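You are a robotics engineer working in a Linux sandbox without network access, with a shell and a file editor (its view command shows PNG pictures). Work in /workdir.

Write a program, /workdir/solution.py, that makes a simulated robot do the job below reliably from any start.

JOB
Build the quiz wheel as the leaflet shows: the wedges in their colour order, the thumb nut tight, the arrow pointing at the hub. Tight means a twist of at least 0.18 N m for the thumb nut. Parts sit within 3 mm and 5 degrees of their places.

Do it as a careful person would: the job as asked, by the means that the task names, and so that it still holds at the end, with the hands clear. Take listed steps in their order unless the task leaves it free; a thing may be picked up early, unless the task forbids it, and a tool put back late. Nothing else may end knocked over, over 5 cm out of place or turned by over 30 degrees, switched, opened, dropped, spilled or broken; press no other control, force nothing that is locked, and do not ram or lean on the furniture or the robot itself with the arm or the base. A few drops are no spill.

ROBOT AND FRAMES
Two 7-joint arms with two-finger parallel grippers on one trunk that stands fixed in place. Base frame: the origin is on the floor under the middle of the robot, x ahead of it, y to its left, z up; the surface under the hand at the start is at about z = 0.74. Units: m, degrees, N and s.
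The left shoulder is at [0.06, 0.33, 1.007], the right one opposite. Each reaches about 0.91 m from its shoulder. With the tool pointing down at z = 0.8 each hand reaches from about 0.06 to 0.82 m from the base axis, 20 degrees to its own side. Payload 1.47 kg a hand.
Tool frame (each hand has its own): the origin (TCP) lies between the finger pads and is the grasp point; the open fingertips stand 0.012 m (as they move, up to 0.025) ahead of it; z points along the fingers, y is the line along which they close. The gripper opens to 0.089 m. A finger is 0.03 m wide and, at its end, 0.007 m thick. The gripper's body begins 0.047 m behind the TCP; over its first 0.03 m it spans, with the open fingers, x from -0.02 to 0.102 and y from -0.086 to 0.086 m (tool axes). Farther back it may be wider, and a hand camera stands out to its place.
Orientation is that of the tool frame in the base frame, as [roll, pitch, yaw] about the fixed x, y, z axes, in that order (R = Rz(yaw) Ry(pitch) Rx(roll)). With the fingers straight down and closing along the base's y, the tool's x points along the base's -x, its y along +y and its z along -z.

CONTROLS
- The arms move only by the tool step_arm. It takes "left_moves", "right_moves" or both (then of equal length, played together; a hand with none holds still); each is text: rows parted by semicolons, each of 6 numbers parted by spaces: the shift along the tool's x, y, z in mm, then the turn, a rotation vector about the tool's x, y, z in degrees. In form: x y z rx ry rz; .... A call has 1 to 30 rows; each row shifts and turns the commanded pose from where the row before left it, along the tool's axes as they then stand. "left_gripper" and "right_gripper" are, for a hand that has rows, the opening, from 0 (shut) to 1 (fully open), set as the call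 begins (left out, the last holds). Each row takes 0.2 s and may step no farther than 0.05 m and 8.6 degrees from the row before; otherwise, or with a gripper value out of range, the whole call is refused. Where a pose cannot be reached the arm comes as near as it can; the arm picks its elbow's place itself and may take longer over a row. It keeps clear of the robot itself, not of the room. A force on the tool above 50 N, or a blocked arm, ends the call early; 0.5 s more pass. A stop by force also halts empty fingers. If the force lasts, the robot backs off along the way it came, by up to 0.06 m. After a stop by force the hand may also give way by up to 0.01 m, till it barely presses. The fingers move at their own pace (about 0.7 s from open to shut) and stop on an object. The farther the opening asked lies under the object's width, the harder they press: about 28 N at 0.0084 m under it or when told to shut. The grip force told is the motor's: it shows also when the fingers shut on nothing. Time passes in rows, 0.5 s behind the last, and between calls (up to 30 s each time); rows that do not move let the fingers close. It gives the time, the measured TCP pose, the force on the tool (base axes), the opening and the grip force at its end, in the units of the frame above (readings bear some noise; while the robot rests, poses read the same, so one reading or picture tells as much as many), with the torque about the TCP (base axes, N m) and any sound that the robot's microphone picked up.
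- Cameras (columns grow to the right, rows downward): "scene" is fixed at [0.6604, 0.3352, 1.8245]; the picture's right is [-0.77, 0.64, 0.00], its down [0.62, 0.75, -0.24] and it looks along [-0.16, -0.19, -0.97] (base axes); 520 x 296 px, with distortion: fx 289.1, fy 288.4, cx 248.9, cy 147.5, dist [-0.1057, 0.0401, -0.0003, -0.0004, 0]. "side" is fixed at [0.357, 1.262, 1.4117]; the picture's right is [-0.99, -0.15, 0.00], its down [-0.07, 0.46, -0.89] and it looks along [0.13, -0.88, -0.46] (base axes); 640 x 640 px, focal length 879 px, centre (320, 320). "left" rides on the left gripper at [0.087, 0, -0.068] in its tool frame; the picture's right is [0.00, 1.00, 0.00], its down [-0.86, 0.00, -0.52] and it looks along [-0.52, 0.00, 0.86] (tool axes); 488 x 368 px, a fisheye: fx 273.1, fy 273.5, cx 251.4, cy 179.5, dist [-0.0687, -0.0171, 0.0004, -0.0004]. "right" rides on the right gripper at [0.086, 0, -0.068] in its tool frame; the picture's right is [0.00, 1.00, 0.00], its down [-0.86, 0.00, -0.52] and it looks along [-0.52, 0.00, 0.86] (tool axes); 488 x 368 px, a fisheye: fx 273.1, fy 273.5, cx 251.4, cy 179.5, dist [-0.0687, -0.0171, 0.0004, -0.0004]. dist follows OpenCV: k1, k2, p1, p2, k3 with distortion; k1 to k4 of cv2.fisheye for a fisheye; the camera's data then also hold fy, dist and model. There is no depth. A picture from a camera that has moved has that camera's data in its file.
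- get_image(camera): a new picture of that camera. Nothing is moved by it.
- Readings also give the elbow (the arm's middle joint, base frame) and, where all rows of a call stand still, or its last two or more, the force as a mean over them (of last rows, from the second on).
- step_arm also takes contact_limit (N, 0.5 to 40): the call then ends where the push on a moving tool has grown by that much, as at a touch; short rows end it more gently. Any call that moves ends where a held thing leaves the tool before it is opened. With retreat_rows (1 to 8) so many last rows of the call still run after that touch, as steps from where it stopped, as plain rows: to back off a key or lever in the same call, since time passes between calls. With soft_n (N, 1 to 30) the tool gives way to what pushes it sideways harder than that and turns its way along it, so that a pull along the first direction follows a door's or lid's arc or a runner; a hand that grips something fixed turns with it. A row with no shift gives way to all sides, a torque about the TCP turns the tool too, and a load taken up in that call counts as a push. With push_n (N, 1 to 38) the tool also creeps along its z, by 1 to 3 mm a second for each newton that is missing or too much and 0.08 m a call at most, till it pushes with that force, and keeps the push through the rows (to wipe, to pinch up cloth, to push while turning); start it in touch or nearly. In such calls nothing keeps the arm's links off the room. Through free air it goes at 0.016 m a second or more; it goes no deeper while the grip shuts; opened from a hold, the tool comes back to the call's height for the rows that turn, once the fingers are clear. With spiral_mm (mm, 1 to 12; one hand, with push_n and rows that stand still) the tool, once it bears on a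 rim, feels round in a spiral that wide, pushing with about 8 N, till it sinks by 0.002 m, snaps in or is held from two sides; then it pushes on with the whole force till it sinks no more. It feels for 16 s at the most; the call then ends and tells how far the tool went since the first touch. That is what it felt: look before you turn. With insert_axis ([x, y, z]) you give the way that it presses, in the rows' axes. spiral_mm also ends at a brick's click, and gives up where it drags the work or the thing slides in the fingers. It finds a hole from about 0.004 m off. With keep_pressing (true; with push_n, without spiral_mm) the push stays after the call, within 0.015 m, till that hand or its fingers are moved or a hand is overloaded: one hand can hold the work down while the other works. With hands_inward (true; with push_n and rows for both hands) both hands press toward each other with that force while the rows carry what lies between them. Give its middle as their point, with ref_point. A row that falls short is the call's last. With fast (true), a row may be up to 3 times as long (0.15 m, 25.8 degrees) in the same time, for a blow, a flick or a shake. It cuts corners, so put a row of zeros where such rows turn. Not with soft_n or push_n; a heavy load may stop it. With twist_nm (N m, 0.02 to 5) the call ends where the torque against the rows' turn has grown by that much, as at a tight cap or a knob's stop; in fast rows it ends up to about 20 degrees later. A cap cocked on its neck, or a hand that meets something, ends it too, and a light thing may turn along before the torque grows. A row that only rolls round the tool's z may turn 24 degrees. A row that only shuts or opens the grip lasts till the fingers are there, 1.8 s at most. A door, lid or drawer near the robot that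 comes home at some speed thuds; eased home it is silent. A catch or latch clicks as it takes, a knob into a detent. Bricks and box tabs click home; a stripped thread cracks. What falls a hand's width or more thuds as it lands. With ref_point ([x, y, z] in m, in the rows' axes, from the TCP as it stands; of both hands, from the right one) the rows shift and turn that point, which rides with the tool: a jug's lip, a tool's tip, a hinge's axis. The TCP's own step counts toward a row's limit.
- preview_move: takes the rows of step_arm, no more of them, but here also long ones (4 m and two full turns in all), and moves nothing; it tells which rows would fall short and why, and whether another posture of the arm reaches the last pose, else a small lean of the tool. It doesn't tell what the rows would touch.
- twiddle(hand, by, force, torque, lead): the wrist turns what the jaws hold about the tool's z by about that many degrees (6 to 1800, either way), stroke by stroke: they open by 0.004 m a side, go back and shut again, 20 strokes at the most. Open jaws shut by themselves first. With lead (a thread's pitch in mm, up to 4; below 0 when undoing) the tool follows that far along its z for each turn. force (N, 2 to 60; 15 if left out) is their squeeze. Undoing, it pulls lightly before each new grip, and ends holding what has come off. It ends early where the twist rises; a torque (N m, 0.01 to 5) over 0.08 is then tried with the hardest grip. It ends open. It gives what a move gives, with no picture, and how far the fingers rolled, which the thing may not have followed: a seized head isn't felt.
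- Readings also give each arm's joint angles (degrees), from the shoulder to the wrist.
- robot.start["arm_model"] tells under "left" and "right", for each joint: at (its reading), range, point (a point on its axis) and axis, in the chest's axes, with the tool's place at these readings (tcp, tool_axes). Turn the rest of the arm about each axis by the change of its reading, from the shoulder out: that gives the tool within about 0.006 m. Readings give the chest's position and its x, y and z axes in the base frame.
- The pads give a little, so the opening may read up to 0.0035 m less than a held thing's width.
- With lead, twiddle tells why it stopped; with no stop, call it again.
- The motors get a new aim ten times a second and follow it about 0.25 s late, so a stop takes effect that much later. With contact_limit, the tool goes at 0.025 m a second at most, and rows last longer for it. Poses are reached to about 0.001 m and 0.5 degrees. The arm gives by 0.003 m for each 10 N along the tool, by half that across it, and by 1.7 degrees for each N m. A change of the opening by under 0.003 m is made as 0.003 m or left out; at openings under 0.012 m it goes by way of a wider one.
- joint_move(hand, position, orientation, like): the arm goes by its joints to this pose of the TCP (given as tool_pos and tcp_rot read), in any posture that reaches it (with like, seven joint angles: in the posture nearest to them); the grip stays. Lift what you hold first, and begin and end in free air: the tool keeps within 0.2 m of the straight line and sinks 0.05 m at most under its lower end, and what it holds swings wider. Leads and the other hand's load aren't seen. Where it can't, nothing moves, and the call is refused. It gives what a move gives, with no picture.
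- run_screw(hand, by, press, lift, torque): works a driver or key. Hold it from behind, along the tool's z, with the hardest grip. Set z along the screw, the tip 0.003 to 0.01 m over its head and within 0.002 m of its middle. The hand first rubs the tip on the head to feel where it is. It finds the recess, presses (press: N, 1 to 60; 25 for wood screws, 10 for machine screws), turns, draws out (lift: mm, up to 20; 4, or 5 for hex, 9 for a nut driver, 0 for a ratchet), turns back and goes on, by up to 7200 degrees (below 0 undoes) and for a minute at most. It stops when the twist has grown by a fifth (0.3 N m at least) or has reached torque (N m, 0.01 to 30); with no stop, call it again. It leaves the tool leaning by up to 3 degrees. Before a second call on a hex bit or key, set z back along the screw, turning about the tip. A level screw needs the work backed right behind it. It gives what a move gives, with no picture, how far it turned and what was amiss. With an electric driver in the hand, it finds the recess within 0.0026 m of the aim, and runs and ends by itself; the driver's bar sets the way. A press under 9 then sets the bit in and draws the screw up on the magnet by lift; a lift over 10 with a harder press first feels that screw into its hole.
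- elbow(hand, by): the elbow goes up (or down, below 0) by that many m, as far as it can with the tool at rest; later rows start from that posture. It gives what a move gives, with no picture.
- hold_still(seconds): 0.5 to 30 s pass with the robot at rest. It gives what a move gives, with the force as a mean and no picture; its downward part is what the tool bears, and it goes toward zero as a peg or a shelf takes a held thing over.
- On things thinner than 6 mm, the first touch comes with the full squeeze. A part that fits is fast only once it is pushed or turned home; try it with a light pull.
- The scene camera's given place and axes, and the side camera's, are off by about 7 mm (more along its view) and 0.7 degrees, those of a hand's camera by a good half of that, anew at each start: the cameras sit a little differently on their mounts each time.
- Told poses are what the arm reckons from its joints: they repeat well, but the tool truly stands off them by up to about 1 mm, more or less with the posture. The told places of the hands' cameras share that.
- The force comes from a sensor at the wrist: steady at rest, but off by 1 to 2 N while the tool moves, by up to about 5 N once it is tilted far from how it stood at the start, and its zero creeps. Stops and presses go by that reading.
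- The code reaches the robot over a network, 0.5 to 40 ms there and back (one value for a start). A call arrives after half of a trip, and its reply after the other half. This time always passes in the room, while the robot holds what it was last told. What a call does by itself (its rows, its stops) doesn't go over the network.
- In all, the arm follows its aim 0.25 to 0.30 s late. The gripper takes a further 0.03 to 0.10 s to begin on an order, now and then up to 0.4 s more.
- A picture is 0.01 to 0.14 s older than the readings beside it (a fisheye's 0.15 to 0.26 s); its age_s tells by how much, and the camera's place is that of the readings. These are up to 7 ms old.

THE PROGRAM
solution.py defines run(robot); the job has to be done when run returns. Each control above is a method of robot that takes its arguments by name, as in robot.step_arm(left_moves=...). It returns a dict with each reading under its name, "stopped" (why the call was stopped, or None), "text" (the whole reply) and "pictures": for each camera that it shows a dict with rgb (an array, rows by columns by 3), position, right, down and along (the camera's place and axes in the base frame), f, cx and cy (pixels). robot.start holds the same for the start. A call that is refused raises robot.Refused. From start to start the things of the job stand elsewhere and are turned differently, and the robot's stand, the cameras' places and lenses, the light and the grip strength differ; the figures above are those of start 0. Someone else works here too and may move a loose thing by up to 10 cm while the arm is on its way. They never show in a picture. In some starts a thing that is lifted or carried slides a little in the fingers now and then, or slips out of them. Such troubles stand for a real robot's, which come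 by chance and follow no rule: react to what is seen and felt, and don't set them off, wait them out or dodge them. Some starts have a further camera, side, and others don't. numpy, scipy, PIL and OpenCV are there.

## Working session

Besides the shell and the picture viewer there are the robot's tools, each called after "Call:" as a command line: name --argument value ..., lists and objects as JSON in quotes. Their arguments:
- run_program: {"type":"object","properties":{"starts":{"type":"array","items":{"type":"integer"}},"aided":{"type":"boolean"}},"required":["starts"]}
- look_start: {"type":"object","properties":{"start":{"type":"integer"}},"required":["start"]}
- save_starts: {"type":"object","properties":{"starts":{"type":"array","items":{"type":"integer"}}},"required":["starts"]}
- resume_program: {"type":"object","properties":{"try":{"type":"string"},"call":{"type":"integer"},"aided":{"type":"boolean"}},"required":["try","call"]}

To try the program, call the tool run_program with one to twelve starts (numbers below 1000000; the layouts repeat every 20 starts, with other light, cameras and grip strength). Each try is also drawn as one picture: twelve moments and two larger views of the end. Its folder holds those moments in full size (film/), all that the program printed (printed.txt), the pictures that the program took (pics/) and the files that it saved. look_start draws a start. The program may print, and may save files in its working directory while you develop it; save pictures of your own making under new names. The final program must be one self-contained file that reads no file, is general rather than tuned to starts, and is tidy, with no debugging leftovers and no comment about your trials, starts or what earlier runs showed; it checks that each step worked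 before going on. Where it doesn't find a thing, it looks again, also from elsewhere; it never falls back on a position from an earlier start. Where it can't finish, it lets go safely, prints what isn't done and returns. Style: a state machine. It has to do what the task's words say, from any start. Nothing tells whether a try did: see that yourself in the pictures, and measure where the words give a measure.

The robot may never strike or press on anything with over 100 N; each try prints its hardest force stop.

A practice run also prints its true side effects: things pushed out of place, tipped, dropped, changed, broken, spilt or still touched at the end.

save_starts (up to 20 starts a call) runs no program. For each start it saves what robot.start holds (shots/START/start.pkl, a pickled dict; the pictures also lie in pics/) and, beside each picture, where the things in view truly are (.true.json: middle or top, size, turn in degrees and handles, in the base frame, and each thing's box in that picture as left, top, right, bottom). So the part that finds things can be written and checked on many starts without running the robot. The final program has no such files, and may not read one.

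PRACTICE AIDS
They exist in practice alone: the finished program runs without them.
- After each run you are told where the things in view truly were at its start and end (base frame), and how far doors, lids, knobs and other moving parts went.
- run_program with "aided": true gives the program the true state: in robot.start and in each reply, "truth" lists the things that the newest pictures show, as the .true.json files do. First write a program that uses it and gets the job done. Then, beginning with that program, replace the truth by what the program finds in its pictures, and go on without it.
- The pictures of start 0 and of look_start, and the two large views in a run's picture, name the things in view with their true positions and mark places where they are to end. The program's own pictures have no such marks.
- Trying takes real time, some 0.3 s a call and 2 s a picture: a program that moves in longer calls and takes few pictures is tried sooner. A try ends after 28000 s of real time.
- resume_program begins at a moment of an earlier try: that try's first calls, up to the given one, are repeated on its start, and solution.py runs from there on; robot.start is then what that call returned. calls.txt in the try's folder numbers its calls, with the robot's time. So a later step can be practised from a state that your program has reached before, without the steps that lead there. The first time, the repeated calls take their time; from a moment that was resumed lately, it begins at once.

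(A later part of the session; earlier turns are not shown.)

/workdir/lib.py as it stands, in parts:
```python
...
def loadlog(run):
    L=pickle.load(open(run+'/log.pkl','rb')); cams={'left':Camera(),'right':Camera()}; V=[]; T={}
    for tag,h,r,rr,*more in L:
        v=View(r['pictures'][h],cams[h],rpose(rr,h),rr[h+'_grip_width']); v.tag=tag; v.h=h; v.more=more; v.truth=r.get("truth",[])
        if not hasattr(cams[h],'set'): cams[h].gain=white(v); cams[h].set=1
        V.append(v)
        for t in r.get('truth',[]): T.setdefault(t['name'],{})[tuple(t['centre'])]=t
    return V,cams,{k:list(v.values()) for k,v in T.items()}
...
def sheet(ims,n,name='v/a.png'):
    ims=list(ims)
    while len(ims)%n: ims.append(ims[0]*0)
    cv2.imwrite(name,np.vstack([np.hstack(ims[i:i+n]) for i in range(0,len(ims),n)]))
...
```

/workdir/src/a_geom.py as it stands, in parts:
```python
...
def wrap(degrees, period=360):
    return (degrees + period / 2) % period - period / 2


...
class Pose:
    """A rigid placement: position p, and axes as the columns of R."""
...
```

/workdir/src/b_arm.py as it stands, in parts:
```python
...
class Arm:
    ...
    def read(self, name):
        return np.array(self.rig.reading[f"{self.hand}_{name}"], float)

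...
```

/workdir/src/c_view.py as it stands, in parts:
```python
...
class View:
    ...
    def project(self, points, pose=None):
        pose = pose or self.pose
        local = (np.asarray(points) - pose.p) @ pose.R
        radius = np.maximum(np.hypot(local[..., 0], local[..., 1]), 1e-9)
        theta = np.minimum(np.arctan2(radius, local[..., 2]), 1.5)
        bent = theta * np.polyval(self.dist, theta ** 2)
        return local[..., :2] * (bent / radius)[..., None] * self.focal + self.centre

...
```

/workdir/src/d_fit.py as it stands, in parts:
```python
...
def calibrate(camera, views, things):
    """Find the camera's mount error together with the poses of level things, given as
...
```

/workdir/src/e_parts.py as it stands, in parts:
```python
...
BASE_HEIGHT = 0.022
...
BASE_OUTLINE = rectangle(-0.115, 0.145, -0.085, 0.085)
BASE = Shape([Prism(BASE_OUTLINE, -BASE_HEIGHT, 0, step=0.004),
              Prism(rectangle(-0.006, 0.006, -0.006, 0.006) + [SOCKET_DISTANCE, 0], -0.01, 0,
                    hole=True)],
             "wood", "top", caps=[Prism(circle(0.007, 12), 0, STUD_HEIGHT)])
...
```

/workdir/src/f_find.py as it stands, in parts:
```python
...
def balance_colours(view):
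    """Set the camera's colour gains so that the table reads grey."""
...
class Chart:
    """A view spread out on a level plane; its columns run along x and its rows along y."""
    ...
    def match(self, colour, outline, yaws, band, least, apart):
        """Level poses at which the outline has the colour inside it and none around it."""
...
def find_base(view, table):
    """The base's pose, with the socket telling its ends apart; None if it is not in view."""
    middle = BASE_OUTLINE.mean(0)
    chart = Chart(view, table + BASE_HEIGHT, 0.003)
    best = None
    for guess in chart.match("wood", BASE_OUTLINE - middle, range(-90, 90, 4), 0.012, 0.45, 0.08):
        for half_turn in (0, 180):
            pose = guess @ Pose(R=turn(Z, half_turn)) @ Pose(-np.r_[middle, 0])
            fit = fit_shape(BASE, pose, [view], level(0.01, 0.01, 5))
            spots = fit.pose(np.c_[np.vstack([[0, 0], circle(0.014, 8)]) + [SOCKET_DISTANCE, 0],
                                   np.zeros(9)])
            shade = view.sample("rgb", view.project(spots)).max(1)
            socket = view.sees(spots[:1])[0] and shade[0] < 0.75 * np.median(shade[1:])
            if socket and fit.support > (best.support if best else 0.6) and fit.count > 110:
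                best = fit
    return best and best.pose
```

Call:
run_program --starts '[1,2,3,4,5,7,8,10,11,15,16,17]' --aided true

```text
start 1: the program ran to its end; ended at 124 s after 88 calls; force stops 0; side effects: none; picture: runs/008_start1/film.png
truly, at the start (base frame, m): quiz wheel base middle [0.458, 0.106, 0.782], turned -90.0 degrees; bearing collar middle [0.454, -0.03, 0.754], turned 118.0 degrees; wheel dish middle [0.488, -0.186, 0.767], turned 95.0 degrees; blue wedge middle [0.6, 0.402, 0.761], turned 28.0 degrees; yellow wedge middle [0.584, 0.269, 0.761], turned -17.0 degrees; red wedge middle [0.313, 0.294, 0.761], turned -10.0 degrees; green wedge middle [0.362, 0.388, 0.761], turned -84.0 degrees; blue wedge middle [0.46, 0.388, 0.761], turned -99.0 degrees; yellow wedge middle [0.427, 0.28, 0.761], turned 164.0 degrees; red wedge middle [0.506, 0.574, 0.757], turned 142.0 degrees; green wedge middle [0.314, 0.564, 0.753], turned -62.0 degrees; hub disc middle [0.347, -0.048, 0.756], turned 154.0 degrees; arrow pointer middle [0.312, -0.348, 0.753], turned -42.0 degrees; thumb nut middle [0.34, -0.196, 0.76], turned -110.0 degrees; wedge board middle [0.46, 0.388, 0.744], turned -90.0 degrees; wheel parts board middle [0.448, -0.19, 0.758], turned -85.0 degrees
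truly, at the end (base frame, m): quiz wheel base middle [0.458, 0.106, 0.782], turned -90.0 degrees; bearing collar middle [0.454, -0.03, 0.754], turned 118.0 degrees; wheel dish middle [0.488, -0.186, 0.767], turned 95.0 degrees; blue wedge middle [0.6, 0.402, 0.761], turned 28.0 degrees; yellow wedge middle [0.584, 0.269, 0.761], turned -17.0 degrees; red wedge middle [0.313, 0.294, 0.761], turned -10.0 degrees; green wedge middle [0.362, 0.388, 0.761], turned -84.0 degrees; blue wedge middle [0.46, 0.388, 0.761], turned -99.0 degrees; yellow wedge middle [0.427, 0.28, 0.761], turned 164.0 degrees; red wedge middle [0.506, 0.574, 0.757], turned 142.0 degrees; green wedge middle [0.314, 0.564, 0.753], turned -62.0 degrees; hub disc middle [0.347, -0.048, 0.756], turned 154.0 degrees; arrow pointer middle [0.312, -0.348, 0.753], turned -42.0 degrees; thumb nut middle [0.34, -0.196, 0.76], turned -110.0 degrees; wedge board middle [0.46, 0.388, 0.744], turned -90.0 degrees; wheel parts board middle [0.448, -0.19, 0.758], turned -85.0 degrees

start 2: the program ran to its end; ended at 128 s after 88 calls; force stops 0; side effects: none; picture: runs/008_start2/film.png
truly, at the start (base frame, m): quiz wheel base middle [0.529, -0.085, 0.782], turned -94.0 degrees; bearing collar middle [0.538, -0.241, 0.758], turned 85.0 degrees; wheel dish middle [0.543, -0.38, 0.767], turned 94.0 degrees; blue wedge middle [0.606, 0.178, 0.761], turned -93.0 degrees; yellow wedge middle [0.604, 0.078, 0.761], turned -92.0 degrees; red wedge middle [0.368, 0.085, 0.761], turned 91.0 degrees; green wedge middle [0.41, 0.182, 0.761], turned -86.0 degrees; blue wedge middle [0.508, 0.18, 0.761], turned -100.0 degrees; yellow wedge middle [0.506, 0.08, 0.761], turned -94.0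 degrees; red wedge middle [0.511, 0.316, 0.761], turned 169.0 degrees; green wedge middle [0.4, 0.359, 0.753], turned -63.0 degrees; hub disc middle [0.383, -0.352, 0.756], turned 94.0 degrees; arrow pointer middle [0.406, -0.231, 0.749], turned 94.0 degrees; thumb nut middle [0.388, -0.422, 0.76], turned 94.0 degrees; wedge board middle [0.509, 0.18, 0.744], turned -91.0 degrees; wheel parts board middle [0.503, -0.383, 0.758], turned -86.0 degrees
truly, at the end (base frame, m): quiz wheel base middle [0.529, -0.085, 0.782], turned -94.0 degrees; bearing collar middle [0.538, -0.241, 0.758], turned 85.0 degrees; wheel dish middle [0.543, -0.38, 0.767], turned 94.0 degrees; blue wedge middle [0.606, 0.178, 0.761], turned -93.0 degrees; yellow wedge middle [0.604, 0.078, 0.761], turned -92.0 degrees; red wedge middle [0.368, 0.085, 0.761], turned 91.0 degrees; green wedge middle [0.41, 0.182, 0.761], turned -86.0 degrees; blue wedge middle [0.508, 0.18, 0.761], turned -100.0 degrees; yellow wedge middle [0.506, 0.08, 0.761], turned -94.0 degrees; red wedge middle [0.511, 0.316, 0.761], turned 169.0 degrees; green wedge middle [0.4, 0.359, 0.753], turned -63.0 degrees; hub disc middle [0.383, -0.352, 0.756], turned 94.0 degrees; arrow pointer middle [0.406, -0.231, 0.749], turned 94.0 degrees; thumb nut middle [0.388, -0.422, 0.76], turned 94.0 degrees; wheel parts board middle [0.503, -0.383, 0.758], turned -86.0 degrees; wedge board middle [0.509, 0.18, 0.744], turned -91.0 degrees

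start 3: the program ran to its end; ended at 125 s after 88 calls; force stops 0; side effects: none; picture: runs/008_start3/film.png
truly, at the start (base frame, m): quiz wheel base middle [0.516, -0.058, 0.782], turned -91.0 degrees; bearing collar middle [0.509, -0.185, 0.754], turned -99.0 degrees; wheel dish middle [0.595, -0.348, 0.767], turned 87.0 degrees; blue wedge middle [0.657, 0.245, 0.761], turned -87.0 degrees; yellow wedge middle [0.666, 0.146, 0.761], turned -86.0 degrees; red wedge middle [0.446, 0.111, 0.761], turned 122.0 degrees; green wedge middle [0.462, 0.228, 0.761], turned -79.0 degrees; blue wedge middle [0.559, 0.237, 0.761], turned -94.0 degrees; yellow wedge middle [0.568, 0.137, 0.761], turned -88.0 degrees; red wedge middle [0.555, 0.41, 0.758], turned -149.0 degrees; green wedge middle [0.454, 0.374, 0.761], turned -165.0 degrees; hub disc middle [0.589, -0.205, 0.756], turned 70.0 degrees; arrow pointer middle [0.432, -0.436, 0.791], turned 177.0 degrees; thumb nut middle [0.457, -0.354, 0.76], turned -58.0 degrees; wedge board middle [0.56, 0.237, 0.744], turned -85.0 degrees; wheel parts board middle [0.555, -0.345, 0.758], turned -93.0 degrees
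truly, at the end (base frame, m): quiz wheel base middle [0.516, -0.058, 0.782], turned -91.0 degrees; bearing collar middle [0.509, -0.185, 0.754], turned -99.0 degrees; wheel dish middle [0.595, -0.348, 0.767], turned 87.0 degrees; blue wedge middle [0.657, 0.245, 0.761], turned -87.0 degrees; yellow wedge middle [0.666, 0.146, 0.761], turned -86.0 degrees; red wedge middle [0.446, 0.111, 0.761], turned 122.0 degrees; green wedge middle [0.462, 0.228, 0.761], turned -79.0 degrees; blue wedge middle [0.559, 0.237, 0.761], turned -94.0 degrees; yellow wedge middle [0.568, 0.137, 0.761], turned -88.0 degrees; red wedge middle [0.555, 0.41, 0.758], turned -149.0 degrees; green wedge middle [0.454, 0.374, 0.761], turned -165.0 degrees; hub disc middle [0.589, -0.205, 0.756], turned 70.0 degrees; arrow pointer middle [0.432, -0.436, 0.791], turned 177.0 degrees; thumb nut middle [0.457, -0.354, 0.76], turned -58.0 degrees; wheel parts board middle [0.555, -0.345, 0.758], turned -93.0 degrees; wedge board middle [0.56, 0.237, 0.744], turned -85.0 degrees

start 4: the program ran to its end; ended at 127 s after 88 calls; force stops 0; side effects: none; picture: runs/008_start4/film.png
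truly, at the start (base frame, m): quiz wheel base middle [0.57, -0.005, 0.782], turned -87.0 degrees; bearing collar middle [0.531, -0.151, 0.758], turned -130.0 degrees; wheel dish middle [0.65, -0.292, 0.767], turned 90.0 degrees; blue wedge middle [0.733, 0.28, 0.761], turned -179.0 degrees; yellow wedge middle [0.712, 0.188, 0.761], turned -91.0 degrees; red wedge middle [0.501, 0.158, 0.761], turned 90.0 degrees; green wedge middle [0.517, 0.29, 0.761], turned -85.0 degrees; blue wedge middle [0.615, 0.289, 0.761], turned -100.0 degrees; yellow wedge middle [0.62, 0.151, 0.761], turned 171.0 degrees; red wedge middle [0.599, 0.463, 0.758], turned 173.0 degrees; green wedge middle [0.473, 0.412, 0.761], turned -7.0 degrees; hub disc middle [0.457, -0.248, 0.755], turned 40.0 degrees; arrow pointer middle [0.475, -0.431, 0.766], turned 125.0 degrees; thumb nut middle [0.479, -0.321, 0.761], turned 11.0 degrees; wedge board middle [0.616, 0.289, 0.744], turned -91.0 degrees; wheel parts board middle [0.61, -0.292, 0.758], turned -90.0 degrees
truly, at the end (base frame, m): quiz wheel base middle [0.57, -0.005, 0.782], turned -87.0 degrees; bearing collar middle [0.531, -0.151, 0.758], turned -130.0 degrees; wheel dish middle [0.65, -0.292, 0.767], turned 90.0 degrees; blue wedge middle [0.733, 0.28, 0.761], turned -179.0 degrees; yellow wedge middle [0.712, 0.188, 0.761], turned -91.0 degrees; red wedge middle [0.501, 0.158, 0.761], turned 90.0 degrees; green wedge middle [0.517, 0.29, 0.761], turned -85.0 degrees; blue wedge middle [0.615, 0.289, 0.761], turned -100.0 degrees; yellow wedge middle [0.62, 0.151, 0.761], turned 171.0 degrees; red wedge middle [0.599, 0.463, 0.758], turned 173.0 degrees; green wedge middle [0.473, 0.412, 0.761], turned -7.0 degrees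; hub disc middle [0.457, -0.248, 0.755], turned 40.0 degrees; arrow pointer middle [0.475, -0.431, 0.766], turned 125.0 degrees; thumb nut middle [0.479, -0.321, 0.761], turned 11.0 degrees; wheel parts board middle [0.61, -0.292, 0.758], turned -90.0 degrees; wedge board middle [0.616, 0.289, 0.744], turned -91.0 degrees

start 5: the program ran to its end; ended at 128 s after 88 calls; force stops 0; side effects: none; picture: runs/008_start5/film.png
truly, at the start (base frame, m): quiz wheel base middle [0.477, -0.014, 0.782], turned -95.0 degrees; bearing collar middle [0.304, -0.186, 0.754], turned 162.0 degrees; wheel dish middle [0.503, -0.284, 0.767], turned 92.0 degrees; blue wedge middle [0.591, 0.281, 0.761], turned 60.0 degrees; yellow wedge middle [0.543, 0.183, 0.761], turned -92.0 degrees; red wedge middle [0.331, 0.151, 0.761], turned 22.0 degrees; green wedge middle [0.349, 0.287, 0.761], turned -85.0 degrees; blue wedge middle [0.472, 0.285, 0.761], turned 64.0 degrees; yellow wedge middle [0.445, 0.185, 0.761], turned -94.0 degrees; red wedge middle [0.468, 0.422, 0.761], turned 53.0 degrees; green wedge middle [0.321, 0.446, 0.76], turned -60.0 degrees; hub disc middle [0.344, -0.248, 0.756], turned 92.0 degrees; arrow pointer middle [0.282, -0.382, 0.746], turned -124.0 degrees; thumb nut middle [0.317, -0.323, 0.76], turned 90.0 degrees; wedge board middle [0.448, 0.285, 0.744], turned -91.0 degrees; wheel parts board middle [0.463, -0.285, 0.758], turned -88.0 degrees
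truly, at the end (base frame, m): quiz wheel base middle [0.477, -0.014, 0.782], turned -95.0 degrees; bearing collar middle [0.304, -0.186, 0.754], turned 162.0 degrees; wheel dish middle [0.503, -0.284, 0.767], turned 92.0 degrees; blue wedge middle [0.591, 0.281, 0.761], turned 60.0 degrees; yellow wedge middle [0.543, 0.183, 0.761], turned -92.0 degrees; red wedge middle [0.331, 0.151, 0.761], turned 22.0 degrees; green wedge middle [0.349, 0.287, 0.761], turned -85.0 degrees; blue wedge middle [0.472, 0.285, 0.761], turned 64.0 degrees; yellow wedge middle [0.445, 0.185, 0.761], turned -94.0 degrees; red wedge middle [0.468, 0.422, 0.761], turned 53.0 degrees; green wedge middle [0.321, 0.446, 0.76], turned -60.0 degrees; hub disc middle [0.344, -0.248, 0.756], turned 92.0 degrees; arrow pointer middle [0.282, -0.382, 0.746], turned -124.0 degrees; thumb nut middle [0.317, -0.323, 0.76], turned 90.0 degrees; wedge board middle [0.448, 0.285, 0.744], turned -91.0 degrees; wheel parts board middle [0.463, -0.285, 0.758], turned -88.0 degrees

start 7: the program ran to its end; ended at 124 s after 88 calls; force stops 0; side effects: none; picture: runs/008_start7/film.png
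truly, at the start (base frame, m): quiz wheel base middle [0.539, 0.005, 0.782], turned -87.0 degrees; bearing collar middle [0.398, -0.155, 0.754], turned -87.0 degrees; wheel dish middle [0.599, -0.281, 0.767], turned 92.0 degrees; blue wedge middle [0.652, 0.268, 0.761], turned -97.0 degrees; yellow wedge middle [0.667, 0.161, 0.761], turned -115.0 degrees; red wedge middle [0.448, 0.186, 0.761], turned -104.0 degrees; green wedge middle [0.457, 0.286, 0.761], turned -90.0 degrees; blue wedge middle [0.555, 0.277, 0.761], turned -105.0 degrees; yellow wedge middle [0.545, 0.177, 0.761], turned -98.0 degrees; red wedge middle [0.585, 0.389, 0.761], turned 143.0 degrees; green wedge middle [0.473, 0.479, 0.753], turned -165.0 degrees; hub disc middle [0.402, -0.233, 0.755], turned 131.0 degrees; arrow pointer middle [0.444, -0.384, 0.791], turned -178.0 degrees; thumb nut middle [0.416, -0.303, 0.76], turned -73.0 degrees; wedge board middle [0.555, 0.277, 0.744], turned -95.0 degrees; wheel parts board middle [0.559, -0.283, 0.758], turned -88.0 degrees
truly, at the end (base frame, m): quiz wheel base middle [0.539, 0.005, 0.782], turned -87.0 degrees; bearing collar middle [0.398, -0.155, 0.754], turned -87.0 degrees; wheel dish middle [0.599, -0.281, 0.767], turned 92.0 degrees; blue wedge middle [0.652, 0.268, 0.761], turned -97.0 degrees; yellow wedge middle [0.667, 0.161, 0.761], turned -115.0 degrees; red wedge middle [0.448, 0.186, 0.761], turned -104.0 degrees; green wedge middle [0.457, 0.286, 0.761], turned -90.0 degrees; blue wedge middle [0.555, 0.277, 0.761], turned -105.0 degrees; yellow wedge middle [0.545, 0.177, 0.761], turned -98.0 degrees; red wedge middle [0.585, 0.389, 0.761], turned 143.0 degrees; green wedge middle [0.473, 0.479, 0.753], turned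 -165.0 degrees; hub disc middle [0.402, -0.233, 0.755], turned 131.0 degrees; arrow pointer middle [0.444, -0.384, 0.791], turned -178.0 degrees; thumb nut middle [0.416, -0.303, 0.76], turned -73.0 degrees; wheel parts board middle [0.559, -0.283, 0.758], turned -88.0 degrees; wedge board middle [0.555, 0.277, 0.744], turned -95.0 degrees

start 8: the program ran to its end; ended at 130 s after 88 calls; force stops 0; side effects: none; picture: runs/008_start8/film.png
truly, at the start (base frame, m): quiz wheel base middle [0.587, 0.067, 0.782], turned -87.0 degrees; bearing collar middle [0.569, -0.096, 0.758], turned 134.0 degrees; wheel dish middle [0.65, -0.242, 0.767], turned 90.0 degrees; blue wedge middle [0.707, 0.338, 0.761], turned -92.0 degrees; yellow wedge middle [0.707, 0.238, 0.761], turned -90.0 degrees; red wedge middle [0.456, 0.221, 0.76], turned 168.0 degrees; green wedge middle [0.511, 0.338, 0.761], turned -84.0 degrees; blue wedge middle [0.609, 0.338, 0.761], turned -99.0 degrees; yellow wedge middle [0.609, 0.238, 0.761], turned -93.0 degrees; red wedge middle [0.647, 0.464, 0.761], turned -138.0 degrees; green wedge middle [0.487, 0.532, 0.753], turned 164.0 degrees; hub disc middle [0.492, -0.202, 0.756], turned 90.0 degrees; arrow pointer middle [0.491, -0.081, 0.753], turned -58.0 degrees; thumb nut middle [0.492, -0.272, 0.76], turned 90.0 degrees; wedge board middle [0.61, 0.338, 0.744], turned -90.0 degrees; wheel parts board middle [0.61, -0.242, 0.758], turned -90.0 degrees
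truly, at the end (base frame, m): quiz wheel base middle [0.587, 0.067, 0.782], turned -87.0 degrees; bearing collar middle [0.569, -0.096, 0.758], turned 134.0 degrees; wheel dish middle [0.65, -0.242, 0.767], turned 90.0 degrees; blue wedge middle [0.707, 0.338, 0.761], turned -92.0 degrees; yellow wedge middle [0.707, 0.238, 0.761], turned -90.0 degrees; red wedge middle [0.456, 0.221, 0.76], turned 168.0 degrees; green wedge middle [0.511, 0.338, 0.761], turned -84.0 degrees; blue wedge middle [0.609, 0.338, 0.761], turned -99.0 degrees; yellow wedge middle [0.609, 0.238, 0.761], turned -93.0 degrees; red wedge middle [0.647, 0.464, 0.761], turned -138.0 degrees; green wedge middle [0.487, 0.532, 0.753], turned 164.0 degrees; hub disc middle [0.492, -0.202, 0.756], turned 90.0 degrees; arrow pointer middle [0.491, -0.081, 0.753], turned -58.0 degrees; thumb nut middle [0.492, -0.272, 0.76], turned 90.0 degrees; wedge board middle [0.61, 0.338, 0.744], turned -90.0 degrees; wheel parts board middle [0.61, -0.242, 0.758], turned -90.0 degrees

start 10: the program ran to its end; ended at 126 s after 88 calls; force stops 0; side effects: none; picture: runs/008_start10/film.png
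truly, at the start (base frame, m): quiz wheel base middle [0.435, 0.031, 0.782], turned -90.0 degrees; bearing collar middle [0.321, -0.109, 0.758], turned -87.0 degrees; wheel dish middle [0.45, -0.251, 0.767], turned 88.0 degrees; blue wedge middle [0.511, 0.331, 0.761], turned -91.0 degrees; yellow wedge middle [0.532, 0.207, 0.761], turned 144.0 degrees; red wedge middle [0.316, 0.229, 0.761], turned -97.0 degrees; green wedge middle [0.315, 0.329, 0.761], turned -84.0 degrees; blue wedge middle [0.413, 0.33, 0.761], turned -99.0 degrees; yellow wedge middle [0.414, 0.23, 0.761], turned -92.0 degrees; red wedge middle [0.438, 0.554, 0.753], turned -96.0 degrees; green wedge middle [0.278, 0.481, 0.761], turned 133.0 degrees; hub disc middle [0.43, -0.096, 0.756], turned 5.0 degrees; arrow pointer middle [0.246, -0.307, 0.753], turned 9.0 degrees; thumb nut middle [0.311, -0.221, 0.76], turned 102.0 degrees; wedge board middle [0.414, 0.33, 0.744], turned -89.0 degrees; quiz wheel leaflet middle [0.753, 0.03, 0.873], turned -88.0 degrees
truly, at the end (base frame, m): quiz wheel base middle [0.435, 0.031, 0.782], turned -90.0 degrees; bearing collar middle [0.321, -0.109, 0.758], turned -87.0 degrees; wheel dish middle [0.45, -0.251, 0.767], turned 88.0 degrees; blue wedge middle [0.511, 0.331, 0.761], turned -91.0 degrees; yellow wedge middle [0.532, 0.207, 0.761], turned 144.0 degrees; red wedge middle [0.316, 0.229, 0.761], turned -97.0 degrees; green wedge middle [0.315, 0.329, 0.761], turned -84.0 degrees; blue wedge middle [0.413, 0.33, 0.761], turned -99.0 degrees; yellow wedge middle [0.414, 0.23, 0.761], turned -92.0 degrees; red wedge middle [0.438, 0.554, 0.753], turned -96.0 degrees; green wedge middle [0.278, 0.481, 0.761], turned 133.0 degrees; hub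 disc middle [0.43, -0.096, 0.756], turned 5.0 degrees; arrow pointer middle [0.246, -0.307, 0.753], turned 9.0 degrees; thumb nut middle [0.311, -0.221, 0.76], turned 102.0 degrees; wedge board middle [0.414, 0.33, 0.744], turned -89.0 degrees; wheel parts board middle [0.41, -0.25, 0.758], turned -92.0 degrees

start 11: the program ran to its end; ended at 127 s after 88 calls; force stops 0; side effects: none; picture: runs/008_start11/film.png
truly, at the start (base frame, m): quiz wheel base middle [0.571, -0.001, 0.782], turned -85.0 degrees; bearing collar middle [0.458, -0.143, 0.754], turned 130.0 degrees; wheel dish middle [0.65, -0.292, 0.767], turned 90.0 degrees; blue wedge middle [0.745, 0.291, 0.761], turned -146.0 degrees; yellow wedge middle [0.707, 0.188, 0.761], turned -91.0 degrees; red wedge middle [0.501, 0.185, 0.761], turned 50.0 degrees; green wedge middle [0.512, 0.288, 0.761], turned -84.0 degrees; blue wedge middle [0.623, 0.287, 0.761], turned -166.0 degrees; yellow wedge middle [0.609, 0.188, 0.761], turned -93.0 degrees; red wedge middle [0.659, 0.451, 0.759], turned -32.0 degrees; green wedge middle [0.52, 0.463, 0.758], turned -16.0 degrees; hub disc middle [0.492, -0.252, 0.756], turned 90.0 degrees; arrow pointer middle [0.492, -0.389, 0.791], turned -180.0 degrees; thumb nut middle [0.492, -0.322, 0.76], turned 90.0 degrees; wedge board middle [0.61, 0.288, 0.744], turned -90.0 degrees
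truly, at the end (base frame, m): quiz wheel base middle [0.571, -0.001, 0.782], turned -85.0 degrees; bearing collar middle [0.458, -0.143, 0.754], turned 130.0 degrees; wheel dish middle [0.65, -0.292, 0.767], turned 90.0 degrees; blue wedge middle [0.745, 0.291, 0.761], turned -146.0 degrees; yellow wedge middle [0.707, 0.188, 0.761], turned -91.0 degrees; red wedge middle [0.501, 0.185, 0.761], turned 50.0 degrees; green wedge middle [0.512, 0.288, 0.761], turned -84.0 degrees; blue wedge middle [0.623, 0.287, 0.761], turned -166.0 degrees; yellow wedge middle [0.609, 0.188, 0.761], turned -93.0 degrees; red wedge middle [0.659, 0.451, 0.759], turned -32.0 degrees; green wedge middle [0.52, 0.463, 0.758], turned -16.0 degrees; hub disc middle [0.492, -0.252, 0.756], turned 90.0 degrees; arrow pointer middle [0.492, -0.389, 0.791], turned -180.0 degrees; thumb nut middle [0.492, -0.322, 0.76], turned 90.0 degrees; wheel parts board middle [0.61, -0.292, 0.758], turned -90.0 degrees; wedge board middle [0.61, 0.288, 0.744], turned -90.0 degrees

start 15: the program ran to its end; ended at 129 s after 88 calls; force stops 0; side effects: none; picture: runs/008_start15/film.png
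truly, at the start (base frame, m): quiz wheel base middle [0.562, 0.001, 0.782], turned -92.0 degrees; bearing collar middle [0.403, -0.175, 0.754], turned 156.0 degrees; wheel dish middle [0.6, -0.292, 0.767], turned 90.0 degrees; blue wedge middle [0.657, 0.288, 0.761], turned -92.0 degrees; yellow wedge middle [0.679, 0.159, 0.761], turned -139.0 degrees; red wedge middle [0.461, 0.188, 0.761], turned -98.0 degrees; green wedge middle [0.461, 0.288, 0.761], turned -84.0 degrees; blue wedge middle [0.559, 0.288, 0.761], turned -99.0 degrees; yellow wedge middle [0.559, 0.188, 0.761], turned -93.0 degrees; red wedge middle [0.579, 0.427, 0.761], turned 0.0 degrees; green wedge middle [0.465, 0.403, 0.761], turned -19.0 degrees; hub disc middle [0.442, -0.252, 0.756], turned 90.0 degrees; arrow pointer middle [0.526, -0.146, 0.752], turned -149.0 degrees; thumb nut middle [0.442, -0.322, 0.76], turned 90.0 degrees; wedge board middle [0.56, 0.288, 0.744], turned -90.0 degrees; wheel parts board middle [0.56, -0.292, 0.758], turned -90.0 degrees
truly, at the end (base frame, m): quiz wheel base middle [0.562, 0.001, 0.782], turned -92.0 degrees; bearing collar middle [0.403, -0.175, 0.754], turned 156.0 degrees; wheel dish middle [0.6, -0.292, 0.767], turned 90.0 degrees; blue wedge middle [0.657, 0.288, 0.761], turned -92.0 degrees; yellow wedge middle [0.679, 0.159, 0.761], turned -139.0 degrees; red wedge middle [0.461, 0.188, 0.761], turned -98.0 degrees; green wedge middle [0.461, 0.288, 0.761], turned -84.0 degrees; blue wedge middle [0.559, 0.288, 0.761], turned -99.0 degrees; yellow wedge middle [0.559, 0.188, 0.761], turned -93.0 degrees; red wedge middle [0.579, 0.427, 0.761], turned 0.0 degrees; green wedge middle [0.465, 0.403, 0.761], turned -19.0 degrees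; hub disc middle [0.442, -0.252, 0.756], turned 90.0 degrees; arrow pointer middle [0.526, -0.146, 0.752], turned -149.0 degrees; thumb nut middle [0.442, -0.322, 0.76], turned 90.0 degrees; wheel parts board middle [0.56, -0.292, 0.758], turned -90.0 degrees; wedge board middle [0.56, 0.288, 0.744], turned -90.0 degrees

start 16: the program ran to its end; ended at 130 s after 88 calls; force stops 0; side effects: none; picture: runs/008_start16/film.png
truly, at the start (base frame, m): quiz wheel base middle [0.379, 0.08, 0.782], turned -94.0 degrees; bearing collar middle [0.423, -0.058, 0.758], turned 83.0 degrees; wheel dish middle [0.45, -0.192, 0.767], turned 90.0 degrees; blue wedge middle [0.507, 0.388, 0.761], turned -92.0 degrees; yellow wedge middle [0.526, 0.275, 0.761], turned 43.0 degrees; red wedge middle [0.312, 0.288, 0.761], turned -98.0 degrees; green wedge middle [0.312, 0.388, 0.761], turned -84.0 degrees; blue wedge middle [0.41, 0.388, 0.761], turned -99.0 degrees; yellow wedge middle [0.409, 0.288, 0.761], turned -93.0 degrees; red wedge middle [0.416, 0.591, 0.753], turned 18.0 degrees; green wedge middle [0.268, 0.563, 0.758], turned 2.0 degrees; hub disc middle [0.253, -0.142, 0.754], turned 77.0 degrees; arrow pointer middle [0.308, -0.335, 0.753], turned 158.0 degrees; thumb nut middle [0.292, -0.222, 0.76], turned 90.0 degrees; wedge board middle [0.41, 0.388, 0.744], turned -90.0 degrees; quiz wheel leaflet middle [0.731, 0.105, 0.873], turned -90.0 degrees
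truly, at the end (base frame, m): quiz wheel base middle [0.379, 0.08, 0.782], turned -94.0 degrees; bearing collar middle [0.423, -0.058, 0.758], turned 83.0 degrees; wheel dish middle [0.45, -0.192, 0.767], turned 90.0 degrees; blue wedge middle [0.507, 0.388, 0.761], turned -92.0 degrees; yellow wedge middle [0.526, 0.275, 0.761], turned 43.0 degrees; red wedge middle [0.312, 0.288, 0.761], turned -98.0 degrees; green wedge middle [0.312, 0.388, 0.761], turned -84.0 degrees; blue wedge middle [0.41, 0.388, 0.761], turned -99.0 degrees; yellow wedge middle [0.409, 0.288, 0.761], turned -93.0 degrees; red wedge middle [0.416, 0.591, 0.753], turned 18.0 degrees; green wedge middle [0.268, 0.563, 0.758], turned 2.0 degrees; hub disc middle [0.253, -0.142, 0.754], turned 77.0 degrees; arrow pointer middle [0.308, -0.335, 0.753], turned 158.0 degrees; thumb nut middle [0.292, -0.222, 0.76], turned 90.0 degrees; wedge board middle [0.41, 0.388, 0.744], turned -90.0 degrees; wheel parts board middle [0.41, -0.192, 0.758], turned -90.0 degrees

start 17: the program ran to its end; ended at 124 s after 88 calls; force stops 0; side effects: none; picture: runs/008_start17/film.png
truly, at the start (base frame, m): quiz wheel base middle [0.545, 0.048, 0.782], turned 99.0 degrees; bearing collar middle [0.528, -0.1, 0.758], turned -24.0 degrees; wheel dish middle [0.607, -0.232, 0.767], turned 93.0 degrees; blue wedge middle [0.672, 0.353, 0.761], turned 129.0 degrees; yellow wedge middle [0.657, 0.238, 0.761], turned -91.0 degrees; red wedge middle [0.462, 0.238, 0.761], turned -98.0 degrees; green wedge middle [0.462, 0.338, 0.761], turned -84.0 degrees; blue wedge middle [0.56, 0.338, 0.761], turned -99.0 degrees; yellow wedge middle [0.57, 0.218, 0.761], turned -94.0 degrees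; red wedge middle [0.571, 0.48, 0.761], turned 176.0 degrees; green wedge middle [0.45, 0.445, 0.761], turned 18.0 degrees; hub disc middle [0.447, -0.2, 0.756], turned 93.0 degrees; arrow pointer middle [0.415, -0.319, 0.754], turned -32.0 degrees; thumb nut middle [0.474, -0.265, 0.76], turned -97.0 degrees; wedge board middle [0.56, 0.338, 0.744], turned -90.0 degrees; wheel parts board middle [0.567, -0.234, 0.758], turned -87.0 degrees
truly, at the end (base frame, m): quiz wheel base middle [0.545, 0.048, 0.782], turned 99.0 degrees; bearing collar middle [0.528, -0.1, 0.758], turned -24.0 degrees; wheel dish middle [0.607, -0.232, 0.767], turned 93.0 degrees; blue wedge middle [0.672, 0.353, 0.761], turned 129.0 degrees; yellow wedge middle [0.657, 0.238, 0.761], turned -91.0 degrees; red wedge middle [0.462, 0.238, 0.761], turned -98.0 degrees; green wedge middle [0.462, 0.338, 0.761], turned -84.0 degrees; blue wedge middle [0.56, 0.338, 0.761], turned -99.0 degrees; yellow wedge middle [0.57, 0.218, 0.761], turned -94.0 degrees; red wedge middle [0.571, 0.48, 0.761], turned 176.0 degrees; green wedge middle [0.45, 0.445, 0.761], turned 18.0 degrees; hub disc middle [0.447, -0.2, 0.756], turned 93.0 degrees; arrow pointer middle [0.415, -0.319, 0.754], turned -32.0 degrees; thumb nut middle [0.474, -0.265, 0.76], turned -97.0 degrees; wedge board middle [0.56, 0.338, 0.744], turned -90.0 degrees; wheel parts board middle [0.567, -0.234, 0.758], turned -87.0 degrees
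```

```bash
df -h /workdir | tail -1; du -sh /workdir/runs
```

```text
/dev/vda        252G  2.0G   80G   3% /
494M	/workdir/runs
```

```bash
cd /workdir
python3 - <<'E'
s=open('src/f_find.py').read()
s=s.replace('''    chart = Chart(view, table + BASE_HEIGHT, 0.003)
    best = None
    for guess in chart.match("wood", BASE_OUTLINE - middle, range(-90, 90, 4), 0.012, 0.45, 0.08):''','''    chart = Chart(view, table + BASE_HEIGHT, 0.005)
    best = None
    for guess in chart.match("wood", BASE_OUTLINE - middle, range(-90, 90, 5), 0.015, 0.4, 0.08):''')
open('src/f_find.py','w').write(s)
E
cat > data.py <<'E'
import os
os.environ['OPENBLAS_NUM_THREADS']='1'
exec(open('/workdir/lib.py').read())
import time,sys
RUNS={int(r.split('start')[1]):r for r in sorted(glob.glob('/workdir/runs/00[78]_start*'))}
def load(s,recal=False):
    run=RUNS[s]; V,cams,T=loadlog(run); f=run+'/cal.pkl'
    if recal or not os.path.exists(f):
        out={}
        for h in ('right','left'):
            vs=[v for v in V if v.h==h]; balance_colours(vs[0])
            t=time.time(); b=find_base(vs[0],0.74); t1=time.time()-t
            if b is None: print(s,h,'no base in mid'); b=find_base(vs[1],0.74)
            (b,),sup=calibrate(cams[h],vs[:5],[(BASE,b)])
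            tr=T['quiz wheel base'][0]
            print(s,h,'sup %.2f'%sup,(b([.015,0,0])-[*tr['centre'][:2],0.762])*1000,'yaw %.2f'%wrap(b.yaw-tr['yaw']-90),cams[h].error*1000,cams[h].gain,'%.1f %.1f'%(t1,time.time()-t))
            out[h]=(cams[h].error,cams[h].gain,b.p,b.R)
        pickle.dump(out,open(f,'wb'))
    out=pickle.load(open(f,'rb'))
    for h in out: cams[h].error,cams[h].gain=out[h][:2]
    return V,T,Pose(*out['right'][2:])
def tagged(V,tag,h=None): return [v for v in V if v.tag==tag and h in (None,v.h)]
E
cat > t4.py <<'E'
exec(open('data.py').read())
for s in sorted(RUNS): load(s,True)
E
python3 t4.py
```

```text
0 right sup 1.00 [-0.19  0.6  -0.2 ] yaw 0.02 [ 5.22  1.91  5.14 -2.79 -3.55  2.72] [0.96 1.   1.04] 2.7 3.2
0 left sup 1.00 [1.99 0.81 1.04] yaw -0.39 [-6.39 -1.04  7.48 -5.79  0.37  6.38] [0.98 1.   1.02] 2.6 3.1
1 right sup 1.00 [-0.35  0.16  0.02] yaw -0.56 [ -1.08   1.41 -12.39   0.73  -5.72   0.07] [0.96 0.98 1.06] 2.6 3.1
1 left sup 1.00 [ 0.48 -1.16  0.16] yaw -0.32 [-2.01 -0.58  1.92 -4.23  8.54 -4.12] [0.97 0.99 1.04] 2.6 3.1
2 right sup 1.00 [-1.94 -0.2   0.17] yaw 0.61 [ 0.69 -4.33 -6.68 -6.74 -0.72 -0.19] [0.96 0.99 1.05] 2.5 2.9
2 left sup 0.99 [ 0.22 -0.17  0.35] yaw 0.03 [-3.24  1.3   0.29  1.44 -3.11  7.72] [0.97 0.99 1.05] 2.5 3.0
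3 right sup 1.00 [ 0.54  0.93 -0.33] yaw 0.40 [-1.53 -3.24 -3.3  -8.83  7.54 -0.67] [0.97 0.99 1.04] 2.4 2.9
3 left sup 1.00 [ 0.31 -0.77  0.06] yaw 0.62 [-5.78  0.33  3.84 -1.38  2.55 -3.78] [0.96 0.99 1.05] 2.9 3.4
4 right sup 1.00 [0.04 1.21 0.43] yaw -0.56 [-2.    3.99 -4.06  3.24  1.   -0.87] [1.01 0.99 1.  ] 2.6 3.1
4 left sup 1.00 [-1.09 -0.45 -0.62] yaw -0.73 [0.69 1.65 3.93 7.08 7.8  7.32] [0.97 1.01 1.03] 2.6 3.1
5 right sup 1.00 [-0.36  0.96  0.1 ] yaw -0.70 [-0.7  -1.37  1.86  0.8  -6.09  4.62] [0.98 0.99 1.03] 3.1 3.6
5 left sup 1.00 [ 1.56 -0.44  0.98] yaw -0.72 [  1.98   2.37 -10.38   4.41  -0.66   1.88] [1.01 0.98 1.01] 2.9 3.4
7 right sup 1.00 [-0.82 -0.62  0.53] yaw -0.70 [-2.01  3.99 -5.08 -2.41  1.04  5.46] [0.97 0.99 1.04] 2.9 3.4
7 left sup 1.00 [1.06 1.2  0.33] yaw -0.76 [6.   0.79 2.2  3.22 3.22 6.94] [0.96 0.99 1.05] 2.8 3.3
8 right sup 1.00 [-0.93 -1.02 -0.72] yaw -0.49 [-2.01  0.25 -5.37 -7.24 -0.07  0.27] [0.97 0.99 1.04] 2.7 3.2
8 left sup 1.00 [-0.77  1.64  0.22] yaw -0.40 [-2.11 -0.14  0.32 -6.87 -1.25 -0.83] [0.96 0.99 1.06] 2.8 3.2
10 right sup 1.00 [ 0.43  0.79 -0.43] yaw 0.09 [-1.15  1.86 -3.3  -8.38  3.93 -8.87] [1.   0.99 1.01] 3.2 3.7
10 left sup 0.99 [ 0.08 -0.19  0.1 ] yaw -0.55 [ 7.46 -1.25  4.5   4.08 -5.04 -1.87] [0.99 1.   1.01] 3.1 3.5
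11 right sup 1.00 [-1.77  0.89  0.91] yaw -0.28 [-0.76  2.13 -1.12  2.32 -1.85 -0.89] [0.97 0.99 1.04] 2.9 3.4
11 left sup 1.00 [ 0.61 -0.62  0.13] yaw 0.03 [-4.35 -2.32 -8.78  4.33 11.19 -2.26] [0.93 1.   1.09] 2.8 3.3
12 right sup 1.00 [-0.02 -2.17 -0.65] yaw -0.38 [ 0.82 -4.06 -0.04  5.26 -1.89 -4.99] [0.96 0.99 1.05] 2.5 3.0
12 left sup 1.00 [-1.04 -1.    0.08] yaw -0.34 [-4.36  0.85 -3.99  1.26 -0.05 -3.37] [0.95 0.99 1.07] 2.7 3.2
15 right sup 1.00 [ 0.64 -0.84 -0.44] yaw -0.58 [ 1.07  2.03  8.42  6.9  -0.49 -2.86] [0.97 0.99 1.04] 2.9 3.4
15 left sup 1.00 [-1.51 -0.95 -0.15] yaw -0.72 [ 1.99 -3.86  4.63 -0.69 -4.33  4.64] [0.99 0.99 1.02] 3.0 3.5
16 right sup 0.99 [-1.3   0.7  -0.11] yaw -0.21 [ 3.86 -0.59  1.21 -3.26  0.51 -0.17] [0.98 0.98 1.04] 2.8 3.2
16 left sup 1.00 [0.43 1.23 0.61] yaw -0.03 [-4.78 -1.44  2.77 -3.08 -0.81 11.18] [1.01 0.98 1.01] 2.7 3.2
17 right sup 1.00 [-0.96  1.12 -0.86] yaw -0.16 [ 0.99  3.03 -4.1   1.26  1.11  6.71] [0.97 0.99 1.04] 2.6 3.0
17 left sup 1.00 [ 0.2  -1.01  0.66] yaw -0.18 [ 0.55 -2.32 -2.1  -3.34  4.19  5.93] [1.   0.98 1.02] 2.8 3.3
```

```bash
cd /workdir && cat > t5.py <<'E'
exec(open('data.py').read())
ims=[]
for s in sorted(RUNS):
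    V,T,b=load(s)
    for n in sys.argv[1].split(','):
        for v in tagged(V,n):
            c=v.project(np.array(T[n][0]['centre']))
            w=int(sys.argv[2])
            im=cv2.resize(cv2.getRectSubPix(v.raw[:,:,::-1].astype(np.uint8),(w,w),tuple(float(round(x)) for x in c)),(190,190),interpolation=cv2.INTER_CUBIC)
            cv2.putText(im,str(s),(2,14),0,0.5,(0,0,255),2); ims.append(im)
sheet(ims,8)
E
python3 t5.py "bearing collar,hub disc" 110
```

```text
(no output)
```

View /workdir/v/a.png

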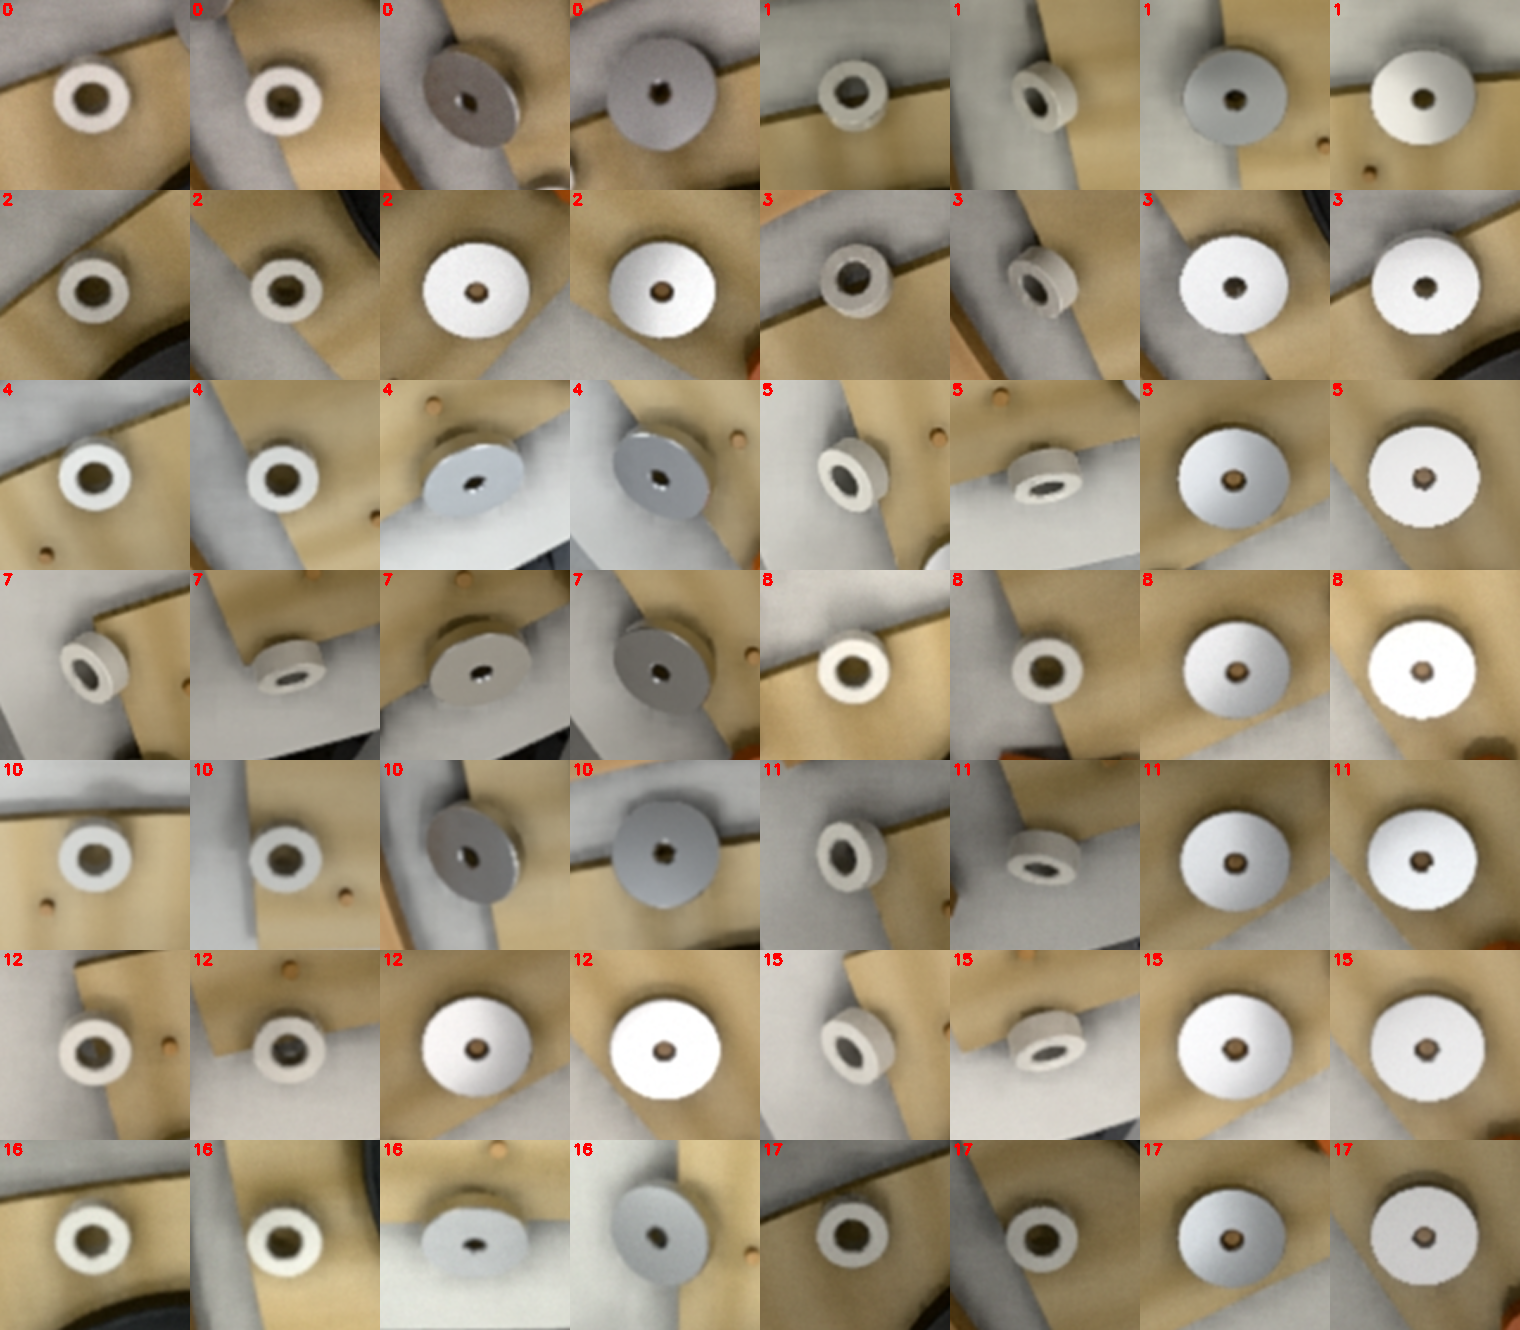

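```bash
cd /workdir && python3 t5.py "arrow pointer,thumb nut" 150
```

```text
(no output)
```

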